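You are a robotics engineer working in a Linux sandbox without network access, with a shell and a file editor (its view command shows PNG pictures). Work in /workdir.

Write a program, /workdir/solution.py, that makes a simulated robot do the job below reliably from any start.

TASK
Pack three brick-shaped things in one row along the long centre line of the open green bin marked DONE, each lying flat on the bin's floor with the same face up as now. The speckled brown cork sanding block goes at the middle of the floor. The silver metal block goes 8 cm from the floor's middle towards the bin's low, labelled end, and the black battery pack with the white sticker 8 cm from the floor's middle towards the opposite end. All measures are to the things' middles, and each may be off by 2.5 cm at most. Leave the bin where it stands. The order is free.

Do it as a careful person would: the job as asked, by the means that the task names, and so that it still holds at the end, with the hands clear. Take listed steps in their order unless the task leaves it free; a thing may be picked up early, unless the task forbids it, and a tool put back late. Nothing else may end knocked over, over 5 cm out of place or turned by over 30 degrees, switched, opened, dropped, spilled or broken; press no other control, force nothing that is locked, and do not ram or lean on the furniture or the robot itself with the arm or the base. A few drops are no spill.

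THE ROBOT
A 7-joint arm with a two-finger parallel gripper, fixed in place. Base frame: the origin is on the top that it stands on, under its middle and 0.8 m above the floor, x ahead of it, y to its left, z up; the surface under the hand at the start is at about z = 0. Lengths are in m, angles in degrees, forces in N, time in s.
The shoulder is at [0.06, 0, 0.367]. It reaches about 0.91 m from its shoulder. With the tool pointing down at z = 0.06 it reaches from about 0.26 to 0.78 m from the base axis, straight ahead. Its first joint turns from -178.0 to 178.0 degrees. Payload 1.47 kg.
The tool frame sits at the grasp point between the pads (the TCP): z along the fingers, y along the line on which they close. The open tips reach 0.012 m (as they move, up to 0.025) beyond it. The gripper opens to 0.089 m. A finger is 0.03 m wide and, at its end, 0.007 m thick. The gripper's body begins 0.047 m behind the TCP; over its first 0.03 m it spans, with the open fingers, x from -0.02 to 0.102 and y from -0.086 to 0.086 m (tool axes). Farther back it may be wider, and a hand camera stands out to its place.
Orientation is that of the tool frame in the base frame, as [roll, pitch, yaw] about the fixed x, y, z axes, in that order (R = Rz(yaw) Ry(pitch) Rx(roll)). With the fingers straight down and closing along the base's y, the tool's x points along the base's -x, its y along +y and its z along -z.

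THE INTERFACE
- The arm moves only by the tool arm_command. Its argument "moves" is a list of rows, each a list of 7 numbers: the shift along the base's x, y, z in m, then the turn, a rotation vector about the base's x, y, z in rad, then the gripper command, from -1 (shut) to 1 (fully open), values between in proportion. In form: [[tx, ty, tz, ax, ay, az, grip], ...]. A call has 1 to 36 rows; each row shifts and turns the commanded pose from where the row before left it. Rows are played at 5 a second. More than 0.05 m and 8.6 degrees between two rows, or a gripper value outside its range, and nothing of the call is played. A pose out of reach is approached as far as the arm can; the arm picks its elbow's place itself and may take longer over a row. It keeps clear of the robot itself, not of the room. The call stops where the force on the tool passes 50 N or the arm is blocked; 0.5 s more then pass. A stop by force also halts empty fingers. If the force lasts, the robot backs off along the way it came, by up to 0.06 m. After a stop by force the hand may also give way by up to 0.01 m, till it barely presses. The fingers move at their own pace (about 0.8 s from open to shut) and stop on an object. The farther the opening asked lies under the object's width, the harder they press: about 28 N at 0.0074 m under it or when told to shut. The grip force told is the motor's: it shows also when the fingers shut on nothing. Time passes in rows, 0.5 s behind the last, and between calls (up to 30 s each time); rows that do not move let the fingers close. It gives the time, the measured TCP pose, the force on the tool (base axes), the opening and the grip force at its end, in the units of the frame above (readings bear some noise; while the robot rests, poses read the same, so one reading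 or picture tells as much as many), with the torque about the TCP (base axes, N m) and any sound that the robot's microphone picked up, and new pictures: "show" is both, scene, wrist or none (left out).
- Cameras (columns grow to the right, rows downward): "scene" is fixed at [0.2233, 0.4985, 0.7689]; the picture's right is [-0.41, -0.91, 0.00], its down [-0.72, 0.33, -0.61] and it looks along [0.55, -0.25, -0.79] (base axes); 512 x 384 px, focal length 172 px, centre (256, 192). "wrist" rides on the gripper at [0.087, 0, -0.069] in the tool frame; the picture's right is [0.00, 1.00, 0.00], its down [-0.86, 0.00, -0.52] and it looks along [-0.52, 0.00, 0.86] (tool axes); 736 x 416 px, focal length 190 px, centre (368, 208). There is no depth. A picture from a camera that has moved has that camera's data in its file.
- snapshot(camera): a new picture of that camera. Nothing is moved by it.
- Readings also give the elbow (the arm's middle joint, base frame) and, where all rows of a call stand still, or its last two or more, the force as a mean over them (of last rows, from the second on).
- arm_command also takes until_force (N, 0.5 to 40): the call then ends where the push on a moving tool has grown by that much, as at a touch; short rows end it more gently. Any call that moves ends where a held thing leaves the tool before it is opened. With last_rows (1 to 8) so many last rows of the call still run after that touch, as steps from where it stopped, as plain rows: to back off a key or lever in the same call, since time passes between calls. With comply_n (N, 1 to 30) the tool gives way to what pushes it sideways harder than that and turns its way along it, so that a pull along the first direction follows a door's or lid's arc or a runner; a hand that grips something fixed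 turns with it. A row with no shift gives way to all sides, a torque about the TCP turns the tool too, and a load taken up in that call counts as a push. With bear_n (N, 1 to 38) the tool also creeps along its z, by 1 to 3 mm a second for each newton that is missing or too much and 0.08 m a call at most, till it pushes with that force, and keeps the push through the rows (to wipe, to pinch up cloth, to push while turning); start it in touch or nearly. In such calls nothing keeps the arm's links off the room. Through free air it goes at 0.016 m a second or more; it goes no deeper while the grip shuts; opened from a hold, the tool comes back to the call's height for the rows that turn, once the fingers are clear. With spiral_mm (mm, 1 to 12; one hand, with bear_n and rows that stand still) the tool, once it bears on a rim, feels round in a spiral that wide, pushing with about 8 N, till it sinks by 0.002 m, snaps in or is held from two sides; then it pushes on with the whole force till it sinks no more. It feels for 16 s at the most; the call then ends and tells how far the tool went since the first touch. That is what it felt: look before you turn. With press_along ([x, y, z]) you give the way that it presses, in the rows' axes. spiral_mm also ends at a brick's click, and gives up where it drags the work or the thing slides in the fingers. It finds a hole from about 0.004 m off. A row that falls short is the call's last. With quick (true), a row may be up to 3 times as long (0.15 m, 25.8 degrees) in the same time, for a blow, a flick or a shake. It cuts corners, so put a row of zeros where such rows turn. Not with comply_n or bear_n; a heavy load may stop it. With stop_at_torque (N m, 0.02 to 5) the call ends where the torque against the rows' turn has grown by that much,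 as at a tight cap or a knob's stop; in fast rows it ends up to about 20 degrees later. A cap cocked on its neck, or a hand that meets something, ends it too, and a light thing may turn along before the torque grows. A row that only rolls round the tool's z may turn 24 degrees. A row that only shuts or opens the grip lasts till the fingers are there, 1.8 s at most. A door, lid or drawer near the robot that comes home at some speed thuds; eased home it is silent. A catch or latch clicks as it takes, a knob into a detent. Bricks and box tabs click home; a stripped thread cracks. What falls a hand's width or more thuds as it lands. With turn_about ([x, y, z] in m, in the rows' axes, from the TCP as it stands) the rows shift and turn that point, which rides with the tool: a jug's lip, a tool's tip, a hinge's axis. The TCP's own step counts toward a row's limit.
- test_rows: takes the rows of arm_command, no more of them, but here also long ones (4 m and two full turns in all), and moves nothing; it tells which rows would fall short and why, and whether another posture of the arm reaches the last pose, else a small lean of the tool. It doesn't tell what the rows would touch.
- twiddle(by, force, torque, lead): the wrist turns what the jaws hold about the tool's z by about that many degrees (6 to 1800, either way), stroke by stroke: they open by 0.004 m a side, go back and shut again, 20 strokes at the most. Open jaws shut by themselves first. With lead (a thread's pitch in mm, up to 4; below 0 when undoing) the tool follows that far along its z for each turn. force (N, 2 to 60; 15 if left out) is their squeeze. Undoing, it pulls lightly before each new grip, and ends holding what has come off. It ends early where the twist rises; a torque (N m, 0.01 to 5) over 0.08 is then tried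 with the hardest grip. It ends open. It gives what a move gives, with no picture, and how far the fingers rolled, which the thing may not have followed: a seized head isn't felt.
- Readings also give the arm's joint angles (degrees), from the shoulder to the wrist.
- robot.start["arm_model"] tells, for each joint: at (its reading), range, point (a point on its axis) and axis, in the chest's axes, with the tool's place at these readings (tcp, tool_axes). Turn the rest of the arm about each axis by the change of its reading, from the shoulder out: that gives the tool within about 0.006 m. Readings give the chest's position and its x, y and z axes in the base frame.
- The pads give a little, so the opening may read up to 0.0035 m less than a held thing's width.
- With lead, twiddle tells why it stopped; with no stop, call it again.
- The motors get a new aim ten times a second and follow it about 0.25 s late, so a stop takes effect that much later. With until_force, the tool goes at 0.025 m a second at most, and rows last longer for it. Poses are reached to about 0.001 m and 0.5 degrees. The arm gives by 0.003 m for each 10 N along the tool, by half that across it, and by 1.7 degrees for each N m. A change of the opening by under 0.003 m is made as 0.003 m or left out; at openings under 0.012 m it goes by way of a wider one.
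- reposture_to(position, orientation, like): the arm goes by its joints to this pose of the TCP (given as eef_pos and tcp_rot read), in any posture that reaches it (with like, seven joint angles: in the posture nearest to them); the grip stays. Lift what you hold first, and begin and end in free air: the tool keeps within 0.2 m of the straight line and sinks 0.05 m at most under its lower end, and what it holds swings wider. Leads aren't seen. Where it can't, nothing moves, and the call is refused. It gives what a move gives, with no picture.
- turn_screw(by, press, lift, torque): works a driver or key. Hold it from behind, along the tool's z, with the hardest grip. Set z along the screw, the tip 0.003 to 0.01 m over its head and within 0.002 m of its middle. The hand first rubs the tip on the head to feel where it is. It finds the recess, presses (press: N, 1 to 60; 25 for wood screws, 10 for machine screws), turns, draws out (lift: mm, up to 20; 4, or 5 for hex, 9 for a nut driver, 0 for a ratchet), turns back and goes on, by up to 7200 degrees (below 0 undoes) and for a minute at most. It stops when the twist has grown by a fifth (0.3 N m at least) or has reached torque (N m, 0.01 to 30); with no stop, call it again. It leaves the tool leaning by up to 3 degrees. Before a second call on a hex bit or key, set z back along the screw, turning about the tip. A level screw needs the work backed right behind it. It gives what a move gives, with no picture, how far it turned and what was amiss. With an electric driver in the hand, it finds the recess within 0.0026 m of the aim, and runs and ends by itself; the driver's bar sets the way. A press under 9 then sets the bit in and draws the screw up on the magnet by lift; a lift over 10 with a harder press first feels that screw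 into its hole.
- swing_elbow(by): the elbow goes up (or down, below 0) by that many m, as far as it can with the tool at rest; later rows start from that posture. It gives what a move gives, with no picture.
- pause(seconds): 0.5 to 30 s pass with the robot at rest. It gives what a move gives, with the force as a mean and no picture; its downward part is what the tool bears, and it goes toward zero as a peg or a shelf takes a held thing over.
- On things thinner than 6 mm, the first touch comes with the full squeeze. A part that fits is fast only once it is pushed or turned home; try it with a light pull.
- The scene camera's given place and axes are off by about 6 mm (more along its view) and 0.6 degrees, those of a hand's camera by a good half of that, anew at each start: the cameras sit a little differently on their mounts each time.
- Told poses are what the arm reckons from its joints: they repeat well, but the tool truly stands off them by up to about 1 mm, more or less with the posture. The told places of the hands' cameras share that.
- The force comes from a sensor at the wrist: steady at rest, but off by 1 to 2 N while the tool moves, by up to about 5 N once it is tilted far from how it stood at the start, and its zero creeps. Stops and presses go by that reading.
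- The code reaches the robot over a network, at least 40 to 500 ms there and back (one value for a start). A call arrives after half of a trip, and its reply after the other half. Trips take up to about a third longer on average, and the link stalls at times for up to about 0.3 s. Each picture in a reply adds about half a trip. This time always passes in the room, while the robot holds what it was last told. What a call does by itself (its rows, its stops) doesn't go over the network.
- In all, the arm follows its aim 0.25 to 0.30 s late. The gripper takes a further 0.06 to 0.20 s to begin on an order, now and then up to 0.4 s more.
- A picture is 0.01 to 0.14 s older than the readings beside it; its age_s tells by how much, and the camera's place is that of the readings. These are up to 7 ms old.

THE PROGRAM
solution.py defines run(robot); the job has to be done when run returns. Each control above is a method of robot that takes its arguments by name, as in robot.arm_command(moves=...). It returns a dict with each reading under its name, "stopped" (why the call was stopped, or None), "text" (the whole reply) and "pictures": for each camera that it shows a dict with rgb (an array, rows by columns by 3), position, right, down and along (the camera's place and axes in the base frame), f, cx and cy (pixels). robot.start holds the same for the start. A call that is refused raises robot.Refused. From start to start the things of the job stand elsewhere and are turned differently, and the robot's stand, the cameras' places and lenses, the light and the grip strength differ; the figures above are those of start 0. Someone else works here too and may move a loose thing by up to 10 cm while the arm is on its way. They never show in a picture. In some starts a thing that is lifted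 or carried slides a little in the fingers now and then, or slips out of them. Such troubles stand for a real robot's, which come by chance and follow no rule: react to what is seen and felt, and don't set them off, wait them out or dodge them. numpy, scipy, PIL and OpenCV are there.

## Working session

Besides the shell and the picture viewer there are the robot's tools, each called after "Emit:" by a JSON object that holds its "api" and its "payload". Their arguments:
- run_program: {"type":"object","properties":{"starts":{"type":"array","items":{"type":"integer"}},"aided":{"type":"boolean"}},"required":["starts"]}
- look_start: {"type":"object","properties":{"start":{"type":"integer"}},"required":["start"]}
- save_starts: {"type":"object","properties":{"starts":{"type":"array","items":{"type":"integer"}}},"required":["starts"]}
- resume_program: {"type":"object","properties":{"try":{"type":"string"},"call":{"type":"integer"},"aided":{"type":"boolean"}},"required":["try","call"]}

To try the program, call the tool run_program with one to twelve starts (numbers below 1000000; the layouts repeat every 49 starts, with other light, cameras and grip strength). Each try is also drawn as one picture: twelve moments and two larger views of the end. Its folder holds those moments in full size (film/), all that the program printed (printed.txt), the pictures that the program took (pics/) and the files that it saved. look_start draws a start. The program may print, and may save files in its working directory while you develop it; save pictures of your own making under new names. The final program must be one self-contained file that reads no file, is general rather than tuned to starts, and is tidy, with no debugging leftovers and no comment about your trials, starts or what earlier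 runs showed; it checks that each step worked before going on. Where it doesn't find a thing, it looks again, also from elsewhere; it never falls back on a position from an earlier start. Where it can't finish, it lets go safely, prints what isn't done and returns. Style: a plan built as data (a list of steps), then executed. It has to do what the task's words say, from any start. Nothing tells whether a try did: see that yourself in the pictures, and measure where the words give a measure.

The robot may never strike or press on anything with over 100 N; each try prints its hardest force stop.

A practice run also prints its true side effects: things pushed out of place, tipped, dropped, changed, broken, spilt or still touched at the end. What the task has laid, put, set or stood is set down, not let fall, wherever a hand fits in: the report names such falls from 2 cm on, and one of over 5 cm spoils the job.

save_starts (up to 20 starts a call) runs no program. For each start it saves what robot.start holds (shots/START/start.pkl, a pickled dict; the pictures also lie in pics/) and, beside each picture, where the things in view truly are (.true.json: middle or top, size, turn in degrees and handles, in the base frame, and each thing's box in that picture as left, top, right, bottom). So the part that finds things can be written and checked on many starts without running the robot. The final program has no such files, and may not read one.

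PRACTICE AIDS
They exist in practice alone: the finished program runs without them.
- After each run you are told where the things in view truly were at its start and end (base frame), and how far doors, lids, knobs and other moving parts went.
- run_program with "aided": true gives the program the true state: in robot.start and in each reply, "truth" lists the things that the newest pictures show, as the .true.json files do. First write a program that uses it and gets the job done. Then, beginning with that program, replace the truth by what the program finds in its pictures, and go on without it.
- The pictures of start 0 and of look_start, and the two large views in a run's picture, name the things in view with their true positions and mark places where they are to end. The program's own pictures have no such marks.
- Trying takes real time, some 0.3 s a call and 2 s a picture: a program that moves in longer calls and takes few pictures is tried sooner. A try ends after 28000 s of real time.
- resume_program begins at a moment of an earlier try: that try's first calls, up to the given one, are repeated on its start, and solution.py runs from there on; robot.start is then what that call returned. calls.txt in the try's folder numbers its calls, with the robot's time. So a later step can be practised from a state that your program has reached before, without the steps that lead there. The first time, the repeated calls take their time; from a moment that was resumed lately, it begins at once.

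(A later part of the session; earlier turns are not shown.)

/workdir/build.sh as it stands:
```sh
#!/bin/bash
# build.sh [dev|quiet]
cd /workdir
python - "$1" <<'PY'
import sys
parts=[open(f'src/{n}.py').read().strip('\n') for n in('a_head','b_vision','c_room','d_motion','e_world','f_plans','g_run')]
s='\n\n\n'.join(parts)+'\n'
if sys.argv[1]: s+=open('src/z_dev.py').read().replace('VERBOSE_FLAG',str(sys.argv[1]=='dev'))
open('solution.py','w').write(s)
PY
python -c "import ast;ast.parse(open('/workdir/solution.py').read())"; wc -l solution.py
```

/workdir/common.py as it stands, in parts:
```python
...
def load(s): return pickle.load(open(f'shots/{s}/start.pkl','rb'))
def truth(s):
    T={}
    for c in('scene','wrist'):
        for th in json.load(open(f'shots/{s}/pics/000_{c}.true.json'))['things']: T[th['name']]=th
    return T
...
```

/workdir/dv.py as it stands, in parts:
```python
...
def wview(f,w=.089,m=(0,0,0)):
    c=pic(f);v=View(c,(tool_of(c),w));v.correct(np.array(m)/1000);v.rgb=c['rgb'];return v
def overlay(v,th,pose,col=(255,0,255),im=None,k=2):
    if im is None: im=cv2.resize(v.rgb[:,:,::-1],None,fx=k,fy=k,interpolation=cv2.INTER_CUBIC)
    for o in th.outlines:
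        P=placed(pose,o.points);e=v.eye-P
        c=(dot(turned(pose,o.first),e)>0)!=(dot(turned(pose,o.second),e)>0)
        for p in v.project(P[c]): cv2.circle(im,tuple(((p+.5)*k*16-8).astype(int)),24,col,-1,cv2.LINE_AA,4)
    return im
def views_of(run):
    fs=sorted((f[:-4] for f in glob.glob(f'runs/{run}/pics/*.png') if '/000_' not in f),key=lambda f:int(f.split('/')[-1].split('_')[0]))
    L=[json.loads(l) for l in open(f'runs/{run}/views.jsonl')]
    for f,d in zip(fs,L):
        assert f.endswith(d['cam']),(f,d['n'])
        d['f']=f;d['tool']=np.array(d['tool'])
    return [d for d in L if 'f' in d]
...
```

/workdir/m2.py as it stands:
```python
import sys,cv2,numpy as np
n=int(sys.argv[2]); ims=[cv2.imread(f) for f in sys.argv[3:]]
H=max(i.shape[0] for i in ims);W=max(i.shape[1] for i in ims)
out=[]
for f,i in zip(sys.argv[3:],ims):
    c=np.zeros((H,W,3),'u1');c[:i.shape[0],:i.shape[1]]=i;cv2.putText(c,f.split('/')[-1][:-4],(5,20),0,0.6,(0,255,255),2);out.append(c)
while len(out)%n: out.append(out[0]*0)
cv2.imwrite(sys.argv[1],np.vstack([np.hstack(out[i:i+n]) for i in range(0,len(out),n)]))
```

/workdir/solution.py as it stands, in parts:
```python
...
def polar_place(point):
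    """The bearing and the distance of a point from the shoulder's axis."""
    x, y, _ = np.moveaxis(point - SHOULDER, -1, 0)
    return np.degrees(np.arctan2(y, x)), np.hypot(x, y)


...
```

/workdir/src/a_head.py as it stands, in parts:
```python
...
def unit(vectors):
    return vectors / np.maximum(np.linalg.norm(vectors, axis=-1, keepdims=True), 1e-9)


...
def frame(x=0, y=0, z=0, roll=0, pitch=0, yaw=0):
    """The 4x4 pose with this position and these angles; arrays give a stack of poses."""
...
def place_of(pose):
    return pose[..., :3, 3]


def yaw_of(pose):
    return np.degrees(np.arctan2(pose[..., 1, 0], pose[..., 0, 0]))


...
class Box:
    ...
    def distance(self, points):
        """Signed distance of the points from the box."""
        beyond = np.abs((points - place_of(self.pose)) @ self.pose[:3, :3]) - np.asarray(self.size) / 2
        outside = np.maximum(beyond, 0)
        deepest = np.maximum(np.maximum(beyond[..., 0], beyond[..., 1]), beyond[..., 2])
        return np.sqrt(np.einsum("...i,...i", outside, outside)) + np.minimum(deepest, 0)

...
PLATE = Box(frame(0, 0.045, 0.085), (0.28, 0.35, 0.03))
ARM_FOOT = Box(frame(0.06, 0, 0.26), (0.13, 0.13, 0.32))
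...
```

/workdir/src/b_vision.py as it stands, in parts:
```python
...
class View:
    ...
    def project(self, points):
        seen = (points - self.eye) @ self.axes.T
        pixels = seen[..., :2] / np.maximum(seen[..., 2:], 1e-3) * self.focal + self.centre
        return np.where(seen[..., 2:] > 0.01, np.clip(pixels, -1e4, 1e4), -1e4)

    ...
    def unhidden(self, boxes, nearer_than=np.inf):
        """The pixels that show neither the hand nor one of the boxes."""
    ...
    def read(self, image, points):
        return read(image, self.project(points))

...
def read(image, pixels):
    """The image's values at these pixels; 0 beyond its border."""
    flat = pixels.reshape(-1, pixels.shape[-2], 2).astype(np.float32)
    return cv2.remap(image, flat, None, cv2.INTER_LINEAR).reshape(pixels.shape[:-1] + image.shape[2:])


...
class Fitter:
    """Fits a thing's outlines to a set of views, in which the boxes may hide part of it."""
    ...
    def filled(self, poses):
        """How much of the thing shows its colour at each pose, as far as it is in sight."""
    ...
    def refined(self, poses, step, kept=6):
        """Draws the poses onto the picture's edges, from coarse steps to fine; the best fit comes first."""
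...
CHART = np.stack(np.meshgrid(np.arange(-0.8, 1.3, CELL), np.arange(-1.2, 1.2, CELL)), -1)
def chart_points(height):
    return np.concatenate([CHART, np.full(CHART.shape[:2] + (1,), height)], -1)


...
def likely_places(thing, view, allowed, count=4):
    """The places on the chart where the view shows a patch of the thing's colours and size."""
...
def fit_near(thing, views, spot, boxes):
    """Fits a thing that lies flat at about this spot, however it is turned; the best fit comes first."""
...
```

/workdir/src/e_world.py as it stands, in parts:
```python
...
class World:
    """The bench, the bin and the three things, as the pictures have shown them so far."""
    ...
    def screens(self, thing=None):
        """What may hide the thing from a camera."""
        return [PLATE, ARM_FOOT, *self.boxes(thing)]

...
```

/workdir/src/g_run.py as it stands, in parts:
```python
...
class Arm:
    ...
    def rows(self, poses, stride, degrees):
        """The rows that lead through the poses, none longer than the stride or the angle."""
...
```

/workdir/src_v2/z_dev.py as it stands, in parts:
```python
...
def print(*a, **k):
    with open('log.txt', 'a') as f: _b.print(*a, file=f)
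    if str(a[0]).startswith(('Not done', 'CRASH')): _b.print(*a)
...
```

View /workdir/runs/026_start152/film.png

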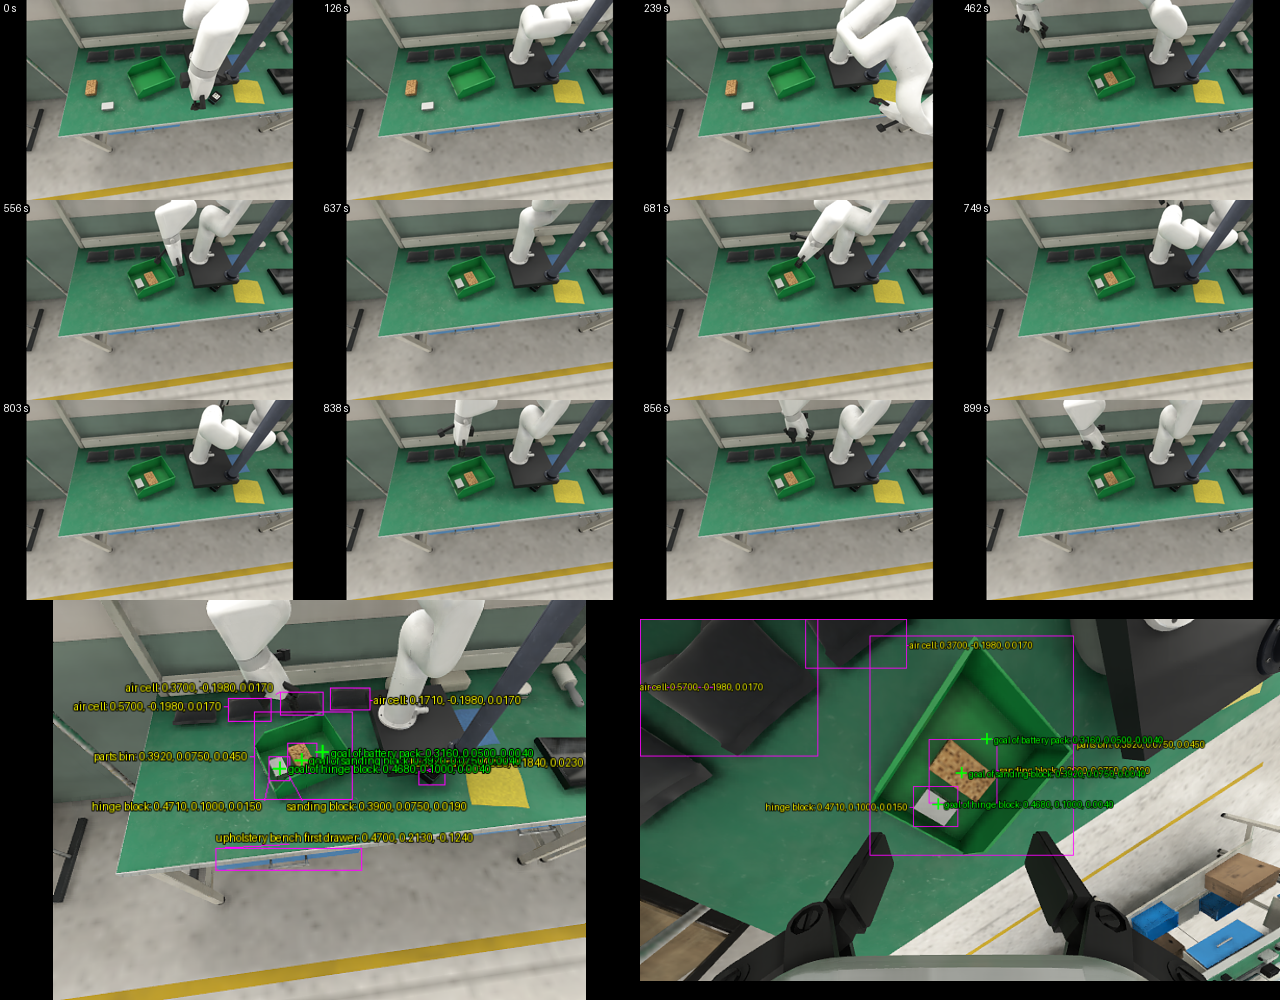

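```bash
cd /workdir && grep -v " s \(test_rows\|arm_command\|pause\|snapshot\|swing_elbow\|reposture_to\)$" runs/026_start152/calls.txt | head; ls runs/026_start152 ; ls runs/026_start152/pics/*wrist.png | wc -l; P=runs/026_start152/pics; python m2.py v/a.png 2 $P/010_wrist.png $P/016_wrist.png $P/021_wrist.png $P/028_wrist.png $P/034_wrist.png $P/029_scene.png
```

```text
calls.txt
film
film.png
pics
printed.txt
solution.py
46[ WARN:0@0.007] global loadsave.cpp:275 findDecoder imread_('runs/026_start152/pics/010_wrist.png'): can't open/read file: check file path/integrity
[ WARN:0@0.007] global loadsave.cpp:275 findDecoder imread_('runs/026_start152/pics/016_wrist.png'): can't open/read file: check file path/integrity
[ WARN:0@0.007] global loadsave.cpp:275 findDecoder imread_('runs/026_start152/pics/021_wrist.png'): can't open/read file: check file path/integrity
[ WARN:0@0.007] global loadsave.cpp:275 findDecoder imread_('runs/026_start152/pics/028_wrist.png'): can't open/read file: check file path/integrity
[ WARN:0@0.015] global loadsave.cpp:275 findDecoder imread_('runs/026_start152/pics/029_scene.png'): can't open/read file: check file path/integrity
Traceback (most recent call last):
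  File "/workdir/m2.py", line 3, in <module>
    H=max(i.shape[0] for i in ims);W=max(i.shape[1] for i in ims)
  File "/workdir/m2.py", line 3, in <genexpr>
    H=max(i.shape[0] for i in ims);W=max(i.shape[1] for i in ims)
          ^^^^^^^
AttributeError: 'NoneType' object has no attribute 'shape'
```

View /workdir/v/a.png

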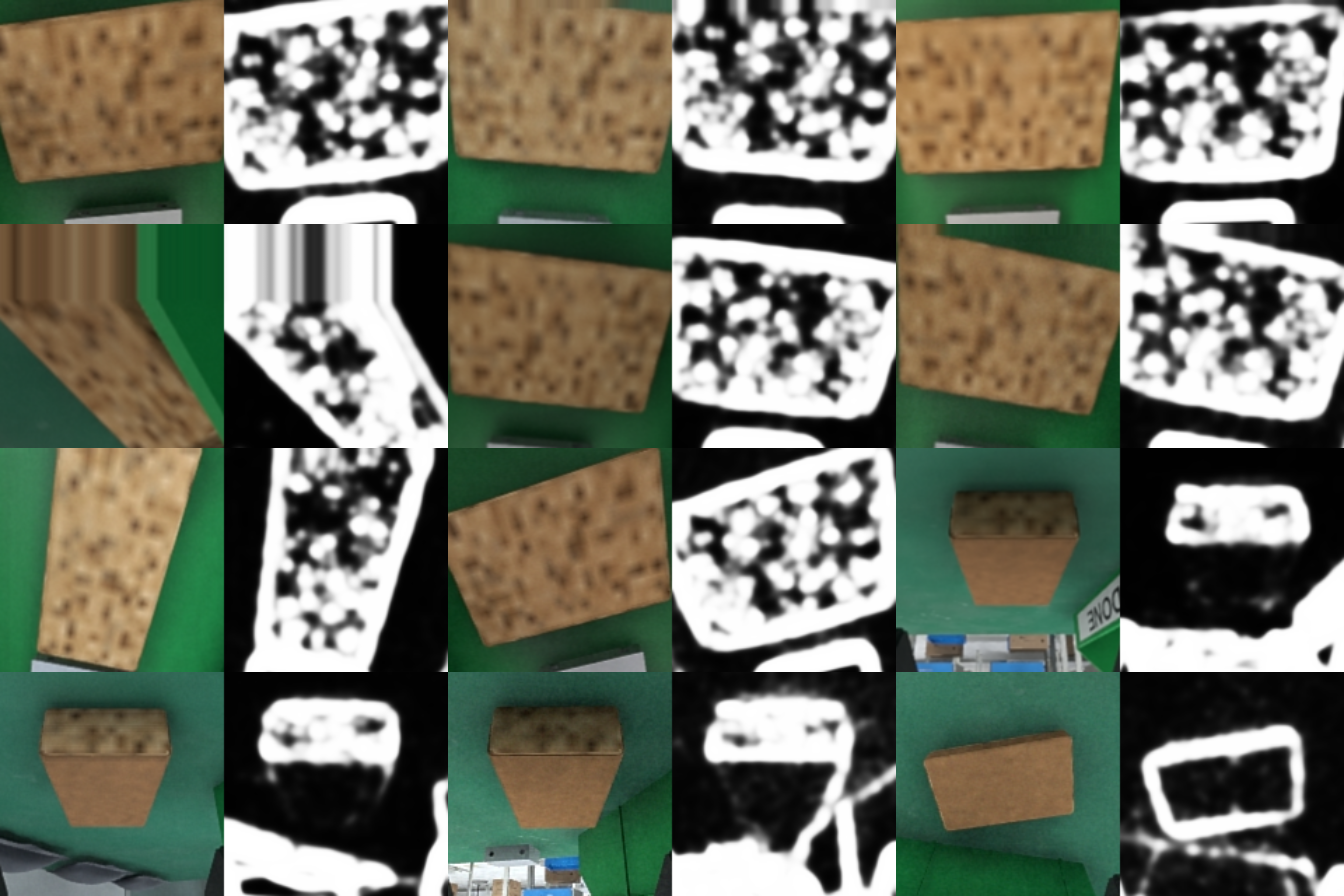

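```bash
cd /workdir && P=runs/026_start152/pics; ls $P/*.png | xargs -n1 basename | head -14 | tr '\n' ' '; python m2.py v/a.png 2 $(ls $P/*wrist.png | sed -n '3,8p'); python - <<'E'
import json,glob,numpy as np
for f in sorted(glob.glob('/workdir/runs/026_start152/pics/*wrist.json')):
    c=json.load(open(f));print(f[-14:-11],np.round(c['position'],2),np.round(c['along'],2),end=' | ')
E
```

```text
000_scene.png 000_wrist.png 005_wrist.png 013_wrist.png 020_wrist.png 026_wrist.png 027_scene.png 034_wrist.png 035_scene.png 041_wrist.png 042_scene.png 065_wrist.png 066_scene.png 072_scene.png 000 [0.17 0.41 0.41] [ 0.52  0.   -0.86] | 005 [0.37 0.16 0.32] [ 0.21 -0.33 -0.92] | 013 [-0.04  0.26  0.21] [ 0.34  0.2  -0.92] | 020 [-0.07  0.38  0.14] [ 0.46 -0.63 -0.63] | 026 [0.06 0.28 0.21] [-0.38  0.06 -0.92] | 034 [0.39 0.21 0.34] [-0.5  -0.13 -0.86] | 041 [-0.2   0.39  0.49] [ 0.05 -0.57 -0.82] | 065 [-0.46 -0.09  0.32] [ 0.55 -0.02 -0.83] | 087 [-0.71 -0.21  0.29] [ 0.14  0.69 -0.71] | 100 [ 0.07 -0.26  0.36] [ 0.02  0.23 -0.97] | 115 [0.4  0.46 0.27] [ 0.43 -0.65 -0.63] | 125 [ 0.86 -0.    0.36] [-0.28 -0.   -0.96] | 137 [-0.2   0.54  0.39] [-0.62 -0.53 -0.57] | 154 [ 0.37 -0.29  0.3 ] [ 0.55  0.31 -0.78] | 164 [0.03 0.5  0.18] [-0.18 -0.91 -0.38] | 186 [-0.78 -0.12  0.34] [ 0.12 -0.27 -0.96] | 204 [0.3  0.13 0.36] [ 0.24 -0.09 -0.97] | 212 [0.8  0.13 0.23] [-0.19 -0.26 -0.95] | 216 [0.77 0.15 0.19] [ 0.1  -0.36 -0.93] | 225 [0.54 0.2  0.16] [ 0.22 -0.31 -0.92] | 237 [0.38 0.13 0.23] [ 0.21 -0.33 -0.92] | 241 [0.61 0.27 0.19] [ 0.48 -0.21 -0.85] | 248 [0.67 0.33 0.17] [ 0.01 -0.52 -0.85] | 258 [0.65 0.16 0.14] [-0.49 -0.17 -0.86] | 269 [0.5  0.11 0.27] [-0.27 -0.07 -0.96] | 273 [0.36 0.17 0.32] [ 0.02 -0.42 -0.91] | 279 [ 0.64 -0.21  0.22] [-0.26  0.09 -0.96] | 288 [0.25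 0.14 0.34] [ 0.44 -0.27 -0.86] | 295 [ 0.81 -0.04  0.33] [ 0.02 -0.53 -0.85] | 300 [0.78 0.33 0.35] [ 0.05 -0.42 -0.91] | 316 [-0.15 -0.27  0.32] [-0.16  0.49 -0.86] | 345 [0.34 0.17 0.27] [-0.73  0.25 -0.63] | 354 [-0.25  0.56  0.45] [-0.22 -0.66 -0.72] | 365 [0.48 0.15 0.56] [-0.2  -0.11 -0.97] | 375 [-0.31  0.55  0.38] [-0.52 -0.63 -0.58] | 396 [0.07 0.48 0.18] [-0.43 -0.82 -0.39] | 406 [ 0.41 -0.26  0.36] [ 0.03  0.11 -0.99] | 411 [ 0.41 -0.01  0.32] [ 0.05  0.39 -0.92] | 418 [ 0.57 -0.19  0.36] [-0.02  0.01 -1.  ] | 424 [0.36 0.11 0.36] [-0.08  0.08 -0.99] | 430 [0.79 0.22 0.36] [-0.01 -0.01 -1.  ] | 439 [-0.17  0.4   0.42] [-0.02 -0.58 -0.82] | 454 [ 0.05 -0.19  0.34] [-0.51 -0.1  -0.86] | 514 [0.5  0.07 0.36] [-0.28 -0.04 -0.96] | 525 [ 0.29 -0.05  0.35] [ 0.05  0.38 -0.92] | 555 [ 0.41 -0.01  0.32] [ 0.05  0.39 -0.92] | xargs: basename: terminated by signal 13
```

View /workdir/v/a.png

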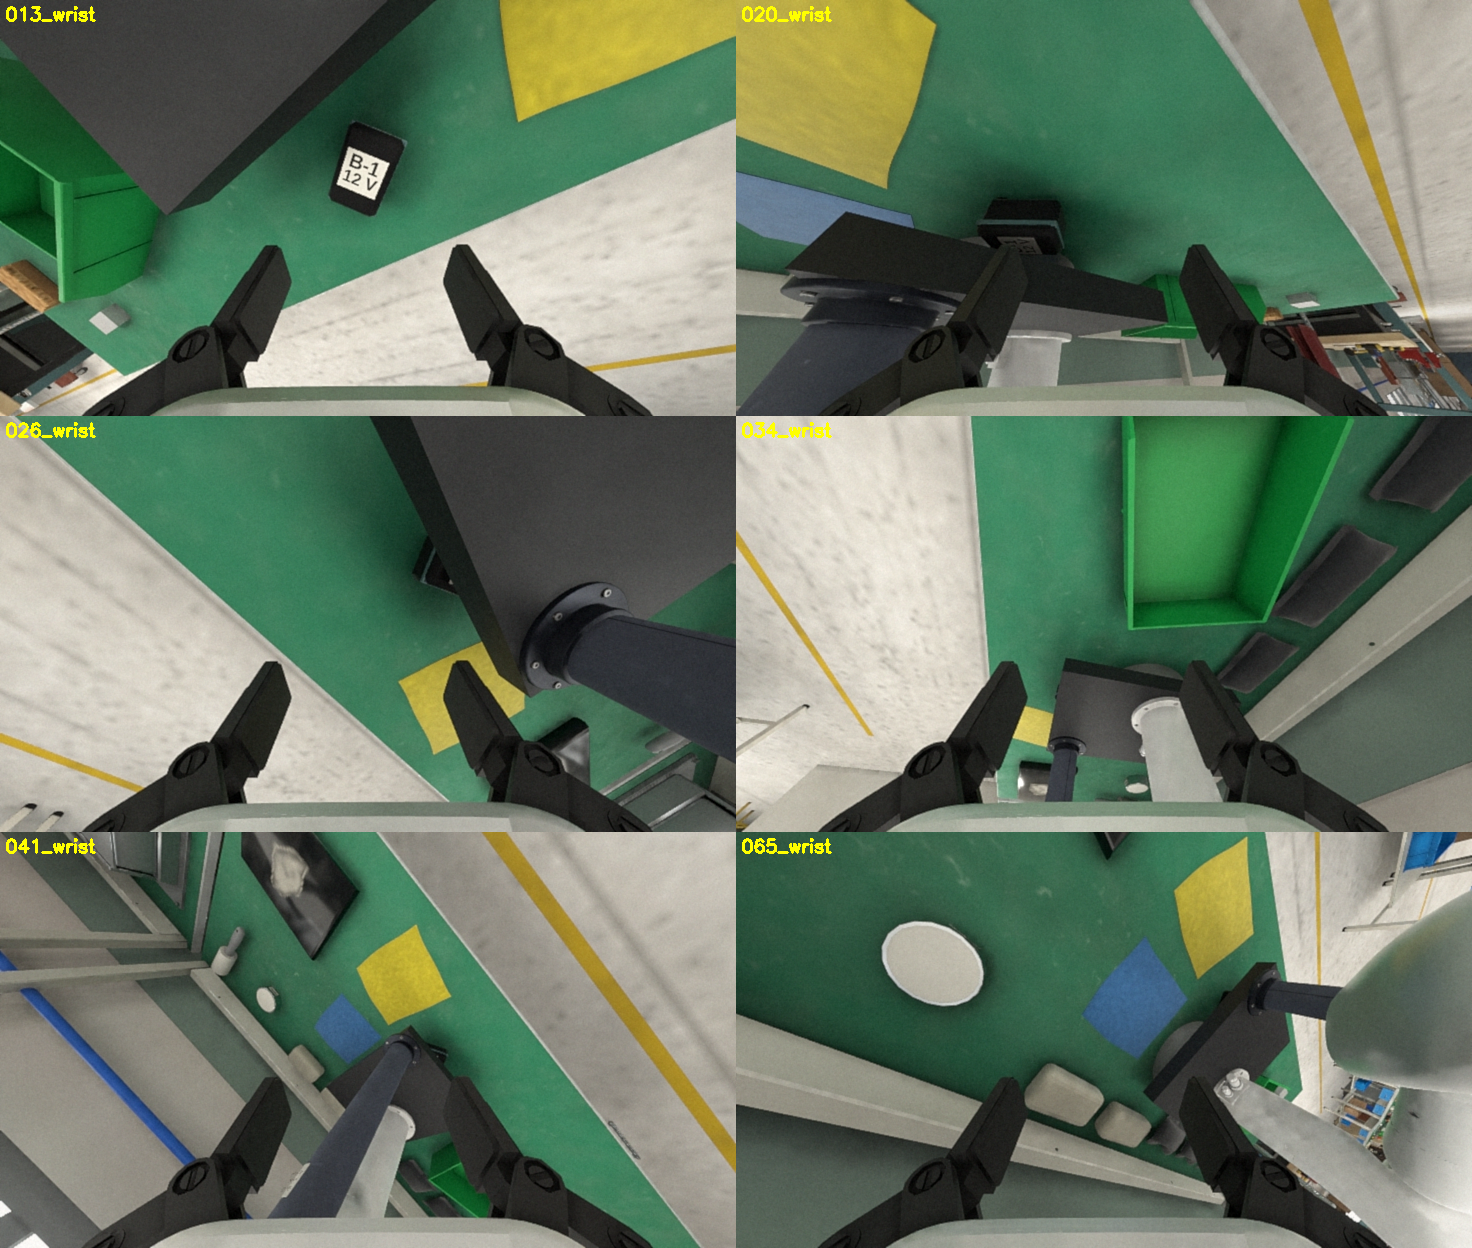

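```bash
cd /workdir && cat fz.py | head -50; cat > t3.py <<'E'
exec(open('dv.py').read())
W=World();th=W.bricks[0];ims=[]
true=frame(-.032,.184,.0225,yaw=125+90)
for n in('020','026','164','396'):
    v=wview(f'runs/026_start152/pics/{n}_wrist')
    f=fit_near(th,[v],place_of(true),W.screens(th))[:3]
    F=Fitter(th,[v],place_of(true),W.screens(th));j=F.refined(true[None],.002)[0]
    print(n,'true',j.support,j.in_sight,j.doubt,place_of(j.pose),F.filled(j.pose[None]),[(np.round(place_of(x.pose),3),round(yaw_of(x.pose)),round(x.support,2),round(x.in_sight,2)) for x in f],likely_places(th,v,np.ones(CHART.shape[:2],bool)))
    im=overlay(v,th,true,k=3);p=v.project(place_of(true)[None])[0]
    a=cv2.getRectSubPix(im,(420,300),tuple(map(float,p*3)));a=np.clip(a.astype(float)*1.8,0,255).astype(np.uint8)
    b=[cv2.getRectSubPix(cv2.resize((v.maps[k]*255).astype(np.uint8),None,fx=3,fy=3),(420,300),tuple(map(float,p*3))) for k in('black','white')]
    ims.append(np.hstack([a]+[np.dstack([x]*3) for x in b]))
cv2.imwrite('v/a.png',np.vstack(ims))
E
OMP_NUM_THREADS=1 python t3.py
```

```text
# fuzz: things fallen into the bin. fz.py seed count
exec(open('tp.py').read().split("if __name__")[0])
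rng=np.random.default_rng(int(sys.argv[1]));out=[]
def handle(W,th,tool):
    log=''
    for k in range(7):
        P=Planner(W,th,tool);p=P.next_handling()
        if not p.steps: P=Planner(W,th,tool,True);p=P.next_handling();log+=' T'
        if not p.steps: return log+' NOPLAN'
        ks=[x[0] for x in p.steps];t=p.steps[2][1]
        if len(sys.argv)>3 and k<3: rel=inverse(W.bin.pose)@P.box.pose;b,r=polar_place(place_of(th.pose));print('   ',np.round(rel[:2,3]*1000),round(yaw_of(rel)),'polar %.0f %.2f yaw %.0f'%(b,r,wrap(yaw_of(P.box.pose)-b,180)),P.box.size,'cost %.1f'%p.cost,np.round(to_polar(t),2),'awk %.1f'%P.awkwardness(th.pose[None])[0])
        if 'lift' in ks:
            grip=inverse(th.pose)@t;w=p.steps[3][2];P.tool=shifted(t,-t[:3,2]*LIFT/-t[2,2])
            P=Planner(W,th,P.tool);g=P.slots;g.gates=None;q=P.deliver(grip,w,g)
            ok=bool(q.steps);q=q if ok else P.deliver(grip,w,P.asides())
            if P.room.route(P.tool,q.steps[0][1],w,th,grip)[0]==np.inf: return log+' NOROUTE'
            if ok: return log+' pick%.0f ok'%p.cost
            th.pose=q.steps[-2][1];log+=' aside%.0f>%d'%(p.cost,face_of(th.pose))
        else: th.pose=[x for x in p.steps if x[0]=='slide'][0][3];log+=' drag' if 'grip' in ks else ' push'
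    return log+' LOOP'
for n in range(int(sys.argv[2])):
    s=int(rng.integers(49));k=int(rng.integers(3));face=int(rng.choice([0,0,0,1,2,2,4]));u=rng.random(3*400).reshape(-1,3)
    W,tool=world(s);th=W.bricks[k]
    for o in W.bricks[:k]: o.pose=W.bin.pose@frame(o.slot*1.06,0,.004+o.size[2]/2,yaw=90)
    R=Room(W,without=th);ok=False
    for a,b,c in u:
        yaw=90+(c-.5)*50;pose=W.bin.pose@resting_poses(th,np.array([-.12+a*(th.slot+.13),(b-.5)*.12,.004]),np.array([yaw]))[face]
        pts=placed(pose,grid(*[np.linspace(-.5,.5,7)]*3)*th.size)
        if R.gap(pts,0)>.001: ok=True;break
    if not ok: continue
    if len(sys.argv)>3 and str(n) not in sys.argv[3:]: continue
    th.pose=pose;rel=inverse(W.bin.pose)@pose;t0=time.time()
    r=handle(W,th,tool);out.append(r)
    if 'ok' not in r or len(sys.argv)>3: print(n,s,th.name[:3],'face',face,np.round(rel[:2,3]*1000),round(yaw),'gap %.0f'%(1000*R.gap(pts,0)),r,'%.0fs'%(time.time()-t0),flush=True)
print(sum('ok' in r for r in out),'of',len(out))
020 true 0.12483609708519051 0.8253836404985964 0.006686172393667605 [-0.036  0.185  0.022] [0.954] [(array([-0.019,  0.181,  0.022]), 120, np.float64(0.16), np.float64(0.74)), (array([-0.019,  0.181,  0.022]), 121, np.float64(0.16), np.float64(0.74)), (array([-0.036,  0.185,  0.022]), 36, np.float64(0.12), np.float64(0.83))] [[-0.3   -0.15 ]
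 [-0.425 -0.66 ]
 [-0.355 -0.45 ]
 [ 0.67   0.39 ]]
026 true 0.8771609847551128 0.30420054663642604 0.00854758250409498 [-0.029  0.181  0.022] [0.897] [(array([-0.029,  0.181,  0.022]), 35, np.float64(0.88), np.float64(0.3)), (array([-0.029,  0.181,  0.022]), 35, np.float64(0.88), np.float64(0.3)), (array([-0.029,  0.181,  0.022]), -145, np.float64(0.88), np.float64(0.3))] [[-0.655 -0.075]
 [-0.42   0.135]]
164 true 0.10124511393321144 0.9435486868582139 0.008723778455657654 [-0.03   0.19   0.022] [0.977] [(array([-0.03 ,  0.19 ,  0.022]), 34, np.float64(0.1), np.float64(0.94)), (array([-0.03 ,  0.19 ,  0.022]), -146, np.float64(0.1), np.float64(0.94)), (array([-0.03 ,  0.191,  0.022]), -147, np.float64(0.1), np.float64(0.95))] [[-0.275 -0.49 ]
 [-0.42  -0.07 ]
 [-0.305 -0.145]
 [ 1.295 -0.655]]
396 true 0.10232327924066988 0.9181859481489614 0.008008295821020965 [-0.027  0.19   0.022] [0.974] [(array([-0.027,  0.19 ,  0.022]), 34, np.float64(0.1), np.float64(0.92)), (array([-0.026,  0.19 ,  0.022]), -148, np.float64(0.1), np.float64(0.92)), (array([-0.026,  0.19 ,  0.022]), -148, np.float64(0.1), np.float64(0.92))] [[-0.535  0.205]
 [-0.415 -0.07 ]
 [-0.355 -0.475]
 [-0.41   0.225]]
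```

View /workdir/v/a.png

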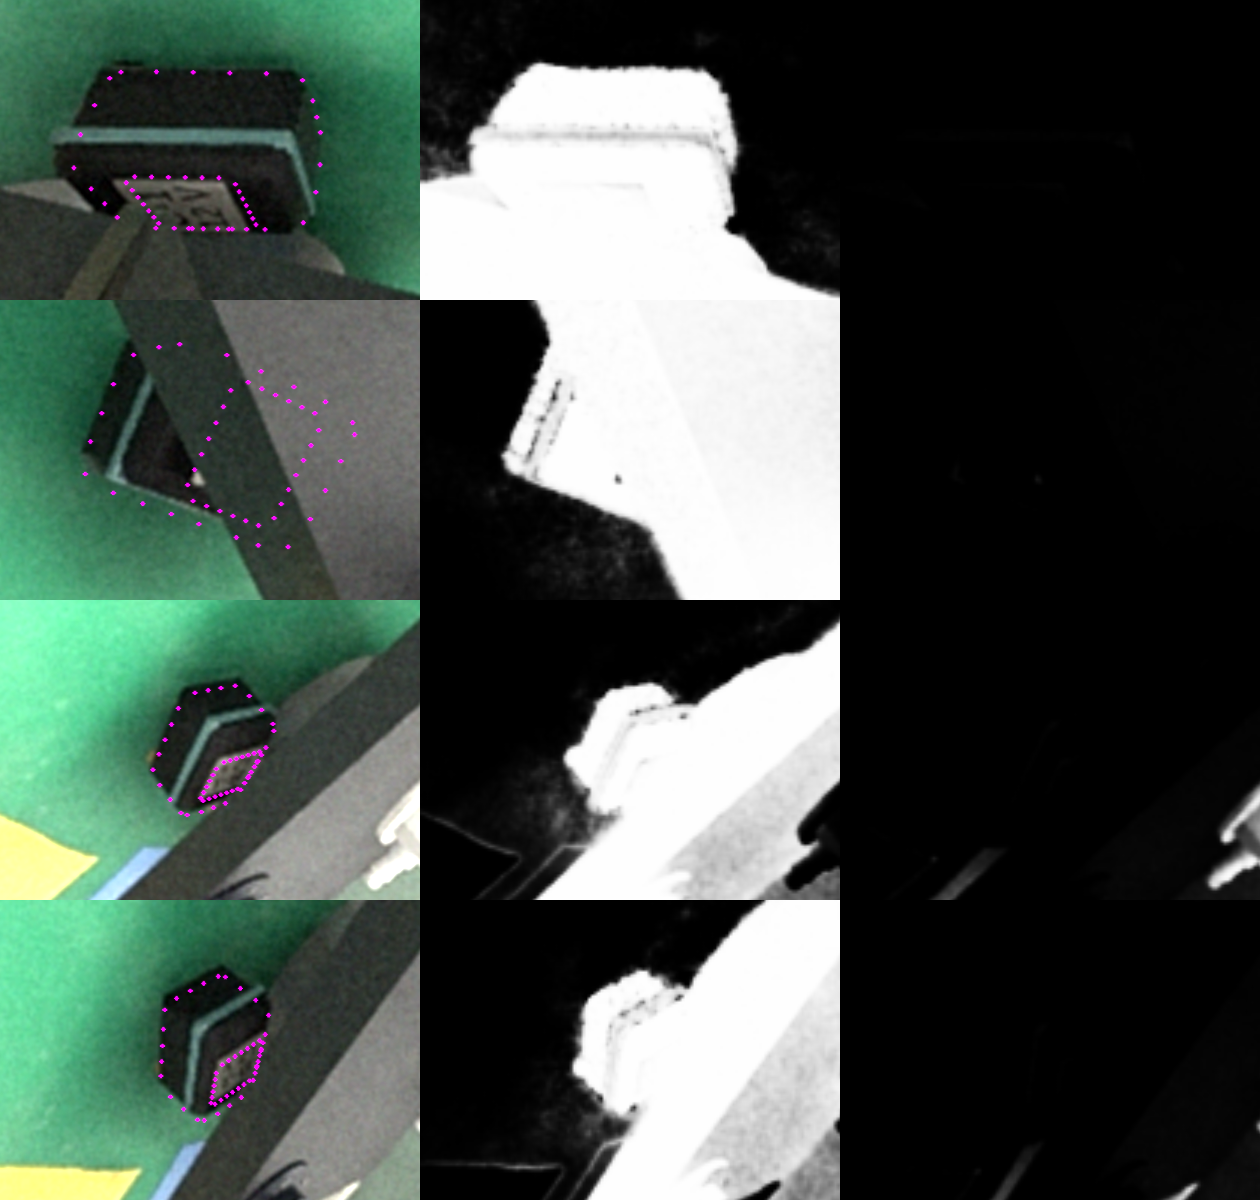

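```bash
cd /workdir && cp solution.py final_v1.py && ./build.sh dev && cat > t4.py <<'E'
exec(open('dv.py').read())
o=[]
for s in range(49):
    T=truth(s)
    for n in('sanding block','hinge block','battery pack','parts bin'):
        if n in T:
            b,r=polar_place(np.array(T[n]['centre']));o.append((abs(round(b)),round(r,2),s,n[:3]))
        elif n!='parts bin': print(s,n,'unknown')
print(sorted(o)[-12:])
E
OMP_NUM_THREADS=1 python t4.py
```

```text
1815 solution.py
33 hinge block unknown
[(92, np.float64(0.33), 36, 'hin'), (92, np.float64(0.73), 14, 'san'), (93, np.float64(0.39), 43, 'par'), (93, np.float64(0.68), 48, 'san'), (94, np.float64(0.33), 32, 'par'), (98, np.float64(0.21), 7, 'hin'), (98, np.float64(0.31), 25, 'san'), (99, np.float64(0.31), 37, 'bat'), (101, np.float64(0.28), 5, 'bat'), (105, np.float64(0.2), 21, 'hin'), (105, np.float64(0.26), 35, 'bat'), (121, np.float64(0.23), 33, 'san')]
```

Emit:
{"api": "run_program", "payload": {"starts": [152]}}

```text
start 152: the program ran to its end; ended at 169 s after 105 calls; force stops 0; side effects: none; picture: runs/027_start152/film.png
truly, at the start (base frame, m): sanding block middle [0.787, 0.09, 0.015], turned 90.0 degrees; riveted parts bin top [0.392, 0.075, 0.004], turned 109.0 degrees; hinge block middle [0.673, 0.241, 0.011], turned 0.0 degrees; battery pack middle [0.007, 0.272, 0.023], turned 126.0 degrees
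truly, at the end (base frame, m): sanding block middle [0.393, 0.075, 0.019], turned -72.0 degrees; riveted parts bin top [0.392, 0.075, 0.004], turned 108.0 degrees; hinge block middle [0.473, 0.101, 0.015], turned 109.0 degrees; battery pack middle [0.311, 0.045, 0.027], turned 19.0 degrees; parts bin middle [0.392, 0.075, 0.045], turned 108.0 degrees; air cell middle [0.37, -0.198, 0.017]; air cell middle [0.171, -0.198, 0.017]; air cell middle [0.57, -0.198, 0.017]; upholstery bench first drawer middle [0.47, 0.213, -0.124], slid to 0.011 (shut 0.0, open 0.331)
truly, parts that move: upholstery bench first drawer slides from 0 (shut) to 331 (open) mm: 11 at the start, 11 to 11 on the way, 11 at the end; upholstery bench second drawer slides from 0 (shut) to 331 (open) mm: 0 at the start, 0 to 0 on the way, 0 at the end
```

```bash
cd /workdir && cat > solution.py <<'E'
def run(robot):
    s=robot.start;print(s['time_s'],s['stopped'],s['eef_pos'],s['joint angles'],s['elbow'])
E
grep "reposture" runs/026_start152/calls.txt | awk '{printf "%s(%s) ",$1,$2}'; echo; awk '{if(NR>1 && $4=="swing_elbow") printf "%s(%.1f) ",$1,$2-t; t=$2}' runs/026_start152/calls.txt
```

```text
17(32.5) 30(48.4) 86(146.5) 108(183.3) 139(243.0) 158(299.5) 200(378.4) 230(422.2) 305(542.8) 321(581.9) 340(640.2) 355(661.8) 368(677.6) 458(825.2) 475(851.9) 499(896.4) 
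40(1.1) 43(1.3) 46(1.0) 49(1.0) 55(3.3) 57(3.1) 61(2.2) 63(2.0) 66(2.0) 69(1.2) 77(3.2) 80(1.2) 87(2.4) 90(1.6) 93(1.0) 99(2.2) 102(2.2) 148(1.3) 166(1.1) 169(1.1) 194(2.1) 271(1.0) 273(1.9) 276(1.0) 285(2.3) 287(3.6) 290(6.1) 293(1.0) 296(2.2) 298(2.0) 300(2.0) 302(2.0) 350(1.1) 395(1.3) 398(1.0) 404(2.2) 406(3.5) 410(2.3) 412(2.0) 415(1.1) 417(2.1) 419(2.1) 422(2.3) 424(2.0) 426(2.0) 428(2.0) 433(3.4) 435(2.1) 438(2.4) 440(2.0) 442(2.1) 444(2.0) 448(2.3) 450(2.0) 453(1.0) 455(1.9) 481(1.0) 483(2.5) 485(2.4) 487(2.3) 490(2.4) 492(2.2) 495(2.4) 497(3.0) 
```

Emit:
{"api": "resume_program", "payload": {"try": "026_start152", "call": 165}}

```text
start 152: the program ran to its end; ended at 278 s after 0 calls; force stops 0; side effects: none; picture: runs/028_start152/film.png
truly, at the start (base frame, m): sanding block middle [0.787, 0.09, 0.015], turned 90.0 degrees; riveted parts bin top [0.392, 0.075, 0.004], turned 109.0 degrees; hinge block middle [0.673, 0.241, 0.011], turned 0.0 degrees; battery pack middle [0.007, 0.272, 0.023], turned 126.0 degrees
truly, at the end (base frame, m): sanding block middle [0.787, 0.09, 0.015], turned 90.0 degrees; riveted parts bin top [0.392, 0.075, 0.004], turned 109.0 degrees; hinge block middle [0.673, 0.241, 0.011], turned 0.0 degrees; battery pack middle [-0.032, 0.184, 0.023], turned 125.0 degrees; air cell middle [0.171, -0.198, 0.017]; air cell middle [0.37, -0.198, 0.017]; neck pad middle [-0.05, -0.23, 0.025]; parts bin middle [0.392, 0.075, 0.045], turned 109.0 degrees
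truly, parts that move: upholstery bench first drawer slides from 0 (shut) to 331 (open) mm: 11 at the start, 11 to 11 on the way, 11 at the end; upholstery bench second drawer slides from 0 (shut) to 331 (open) mm: 0 at the start, 0 to 0 on the way, 0 at the end
277.8 None [0.1962, -0.2206, 0.279] [-99.8, -55.0, 18.6, 168.5, 47.2, 69.4, -109.9] [0.1121, 0.206, 0.5761]
```

Emit:
{"api": "resume_program", "payload": {"try": "026_start152", "call": 305}}

```text
start 152: the program ran to its end; ended at 503 s after 0 calls; force stops 0; side effects: none; picture: runs/029_start152/film.png
truly, at the start (base frame, m): sanding block middle [0.787, 0.09, 0.015], turned 90.0 degrees; riveted parts bin top [0.392, 0.075, 0.004], turned 109.0 degrees; hinge block middle [0.673, 0.241, 0.011], turned 0.0 degrees; battery pack middle [0.007, 0.272, 0.023], turned 126.0 degrees
truly, at the end (base frame, m): sanding block middle [0.39, 0.074, 0.019], turned 108.0 degrees; riveted parts bin top [0.392, 0.075, 0.004], turned 108.0 degrees; hinge block middle [0.47, 0.101, 0.015], turned -72.0 degrees; battery pack middle [-0.032, 0.184, 0.023], turned 125.0 degrees; parts bin middle [0.392, 0.075, 0.045], turned 108.0 degrees; upholstery bench first drawer middle [0.47, 0.213, -0.124], slid to 0.011 (shut 0.0, open 0.331); air cell middle [0.171, -0.198, 0.017]
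truly, parts that move: upholstery bench first drawer slides from 0 (shut) to 331 (open) mm: 11 at the start, 11 to 11 on the way, 11 at the end
502.6 None [0.2416, 0.1869, 0.231] [28.2, -30.2, -0.4, 162.7, 28.5, 57.6, 10.9] [-0.0299, -0.048, 0.6471]
```

Emit:
{"api": "resume_program", "payload": {"try": "026_start152", "call": 499}}

```text
start 152: the program ran to its end; ended at 822 s after 0 calls; force stops 0; side effects: none; picture: runs/030_start152/film.png
truly, at the start (base frame, m): sanding block middle [0.787, 0.09, 0.015], turned 90.0 degrees; riveted parts bin top [0.392, 0.075, 0.004], turned 109.0 degrees; hinge block middle [0.673, 0.241, 0.011], turned 0.0 degrees; battery pack middle [0.007, 0.272, 0.023], turned 126.0 degrees
truly, at the end (base frame, m): sanding block middle [0.39, 0.074, 0.019], turned 108.0 degrees; riveted parts bin top [0.392, 0.075, 0.004], turned 108.0 degrees; hinge block middle [0.47, 0.101, 0.015], turned -72.0 degrees; battery pack middle [-0.032, 0.184, 0.023], turned 125.0 degrees; parts bin middle [0.392, 0.075, 0.045], turned 108.0 degrees; air cell middle [0.37, -0.198, 0.017]; air cell middle [0.57, -0.198, 0.017]; upholstery bench first drawer middle [0.47, 0.213, -0.124], slid to 0.011 (shut 0.0, open 0.331); air cell middle [0.171, -0.198, 0.017]
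truly, parts that move: upholstery bench first drawer slides from 0 (shut) to 331 (open) mm: 11 at the start, 11 to 11 on the way, 11 at the end
821.8 None [0.4355, 0.0568, 0.2401] [10.3, 1.1, -1.1, 128.9, -1.0, 65.1, 132.4] [0.1171, 0.009, 0.6591]
```

```bash
cd /workdir && awk '{if($1>=165 && $1<=236) printf "%s:%s(%.1f) ",$1,substr($4,1,4),$2-t; t=$2}' runs/026_start152/calls.txt; echo; echo; awk '{if($4=="arm_command" && $2-t<1.3) printf "%s(%.1f) ",$1,$2-t; t=$2}' runs/026_start152/calls.txt; echo;  awk '{if($4=="reposture_to") printf "%s(%.1f,next %s) ",$1,$2-t,""; t=$2}' runs/026_start152/calls.txt; cat runs/030_start152/calls.txt | tail -3
```

```text
165:arm_(4.5) 166:swin(1.1) 167:test(0.2) 168:arm_(5.1) 169:swin(1.1) 170:test(0.2) 171:arm_(4.9) 172:paus(1.2) 173:snap(0.2) 174:snap(0.5) 175:snap(4.1) 176:test(1.1) 177:arm_(2.4) 178:test(0.1) 179:arm_(3.1) 180:paus(1.2) 181:snap(0.2) 182:test(1.3) 183:arm_(2.3) 184:paus(1.2) 185:snap(0.2) 186:arm_(1.2) 187:arm_(3.5) 188:arm_(1.4) 189:arm_(1.3) 190:test(0.8) 191:arm_(2.6) 192:paus(1.1) 193:snap(0.2) 194:swin(2.1) 195:test(0.2) 196:arm_(3.0) 197:arm_(3.0) 198:arm_(1.4) 199:arm_(2.3) 200:repo(2.8) 201:test(0.2) 202:arm_(1.5) 203:paus(1.2) 204:snap(0.2) 205:test(1.5) 206:arm_(3.5) 207:paus(1.2) 208:snap(0.2) 209:test(1.5) 210:arm_(2.4) 211:test(0.1) 212:arm_(2.3) 213:paus(1.2) 214:snap(0.2) 215:arm_(1.3) 216:arm_(3.5) 217:arm_(1.3) 218:arm_(1.1) 219:test(0.6) 220:arm_(2.5) 221:test(0.2) 222:arm_(2.5) 223:paus(1.1) 224:snap(0.2) 225:test(0.6) 226:arm_(2.5) 227:arm_(3.2) 228:arm_(1.1) 229:arm_(2.3) 230:repo(2.6) 231:test(0.2) 232:arm_(1.1) 233:paus(1.2) 234:snap(0.1) 235:test(1.6) 236:arm_(3.1) 

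19(1.2) 186(1.2) 189(1.3) 215(1.3) 218(1.1) 228(1.1) 232(1.1) 307(1.1) 323(1.1) 370(1.1) 460(1.1) 501(1.1) 
17(5.0,next ) 30(4.2,next ) 86(3.2,next ) 108(3.7,next ) 139(4.1,next ) 158(3.4,next ) 200(2.8,next ) 230(2.6,next ) 305(4.3,next ) 321(2.9,next ) 340(3.7,next ) 355(3.9,next ) 368(4.0,next ) 458(4.2,next ) 475(2.9,next ) 499(4.6,next ) 497 816.9 s swing_elbow
498 817.1 s test_rows
499 821.8 s reposture_to
```

Emit:
{"api": "resume_program", "payload": {"try": "026_start152", "call": 290}}

```text
start 152: the program ran to its end; ended at 486 s after 0 calls; force stops 0; side effects: none; picture: runs/031_start152/film.png
truly, at the start (base frame, m): sanding block middle [0.787, 0.09, 0.015], turned 90.0 degrees; riveted parts bin top [0.392, 0.075, 0.004], turned 109.0 degrees; hinge block middle [0.673, 0.241, 0.011], turned 0.0 degrees; battery pack middle [0.007, 0.272, 0.023], turned 126.0 degrees
truly, at the end (base frame, m): sanding block middle [0.39, 0.074, 0.019], turned 108.0 degrees; riveted parts bin top [0.392, 0.075, 0.004], turned 108.0 degrees; hinge block middle [0.47, 0.101, 0.015], turned -72.0 degrees; battery pack middle [-0.032, 0.184, 0.023], turned 125.0 degrees; neck pad middle [-0.05, -0.23, 0.025]; neck pad middle [-0.24, -0.23, 0.025]; polishing cloth middle [-0.232, -0.003, 0.001], its own corners [[-0.146, 0.092, 0.001], [-0.323, 0.084, 0.002], [-0.316, -0.093, 0.001], [-0.139, -0.085, 0.001]], 100% lying open; air cell middle [0.171, -0.198, 0.017]; polish tin middle [-0.5, -0.16, 0.015], turned 180.0 degrees
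truly, parts that move: upholstery bench first drawer slides from 0 (shut) to 331 (open) mm: 11 at the start, 11 to 11 on the way, 11 at the end
485.8 None [-0.1369, -0.2022, 0.2341] [-28.0, -95.8, -63.3, 163.5, -88.4, 132.8, 82.4] [-0.2219, 0.096, 0.3611]
```

```bash
cd /workdir && head -1 runs/016_start33/views.jsonl >/dev/null; python - <<'E'
import json
for l in open('/workdir/runs/016_start33/views.jsonl'):
    t=json.loads(l)['truth'].get('hinge block')
    if t: print(t);break
E
cat > t5.py <<'E'
exec(open('dv.py').read())
flat=Box(frame(0,.045,0),(.28,.35,1));pts=chart_points(0);d=flat.distance(pts);near=(d<.16)&(np.linalg.norm(CHART,axis=-1)>.16)
P=pts[near];D=d[near];edges=np.array([-.06,-.04,-.025,-.01,.005,.02,.04,.06,.09,.12,.16]);rows=[]
for f in sorted(glob.glob('runs/02[0-6]*/pics/*_wrist.json')):
    c=json.load(open(f));e=np.array(c['position'])
    if not(.06<flat.distance(e)<.35 and e[2]<.3 and e[1]>.1 and e[0]<.3): continue
    v=wview(f[:-5]);ok=(v.read(v.unhidden([PLATE,ARM_FOOT]),P)>.95)&(v.read(v.maps['green'],P)>.6)&(v.read(v.maps['bin'],P)<.5)
    L=v.read(v.maps['light'],P);r=[np.median(L[m]) if (m:=ok&(D>=a)&(D<b)).sum()>8 else np.nan for a,b in zip(edges,edges[1:])]
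    if not np.isnan(r[2]): rows.append(r)
R=np.array(rows);print(len(R));print((edges[1:]+edges[:-1])/2)
for q in(5,50,95): print(q,np.nanpercentile(R,q,axis=0))
E
OMP_NUM_THREADS=1 python t5.py
```

```text
{'name': 'hinge block', 'centre': [-0.171, -0.031, 0.011], 'size': [0.07, 0.045, 0.022], 'yaw': 180.0, 'tilt': 0, 'foot_top_z': [0.0, 0.022]}
61
[-0.05  -0.033 -0.018 -0.003  0.013  0.03   0.05   0.075  0.105  0.14 ]
5 [0.45  0.503 0.519 0.565 0.634 0.703 0.765 0.806 0.77  0.846]
50 [0.534 0.593 0.661 0.709 0.747 0.796 0.878 0.942 0.987 0.996]
95 [0.6   0.717 0.878 0.927 0.982 1.024 1.024 1.064 1.068 1.083]
```

```bash
cd /workdir && cat > t6.py <<'E'
exec(open('dv.py').read())
ims=[]
fs=[f'runs/026_start152/pics/{n}_wrist' for n in('005','065','164','345')]
for d in views_of('016_start33'):
    if d['cam']=='wrist' and d['pos'][0]<-.2 and d['pos'][2]<.3 and len(fs)<6: fs.append(d['f'])
for f in fs:
    v=wview(f);im=cv2.resize(np.clip(v.rgb[...,::-1]*1.7,0,255).astype(np.uint8),None,fx=2,fy=2);a=np.radians(np.arange(0,360,4))
    for r,col in((.15,(255,0,255)),(.13,(0,255,255))):
        for p in v.project(np.c_[r*np.cos(a),r*np.sin(a),0*a]): cv2.circle(im,tuple((p*2+1).astype(int)),1,col,-1)
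    c=v.project(unit(v.eye*[1,1,0])[None]*.14)[0];ims.append(cv2.getRectSubPix(im,(480,400),tuple(map(float,c*2))))
cv2.imwrite('v/a.png',np.vstack([np.hstack(ims[i:i+3]) for i in(0,3)]))
E
OMP_NUM_THREADS=1 python t6.py
```

```text
(no output)
```

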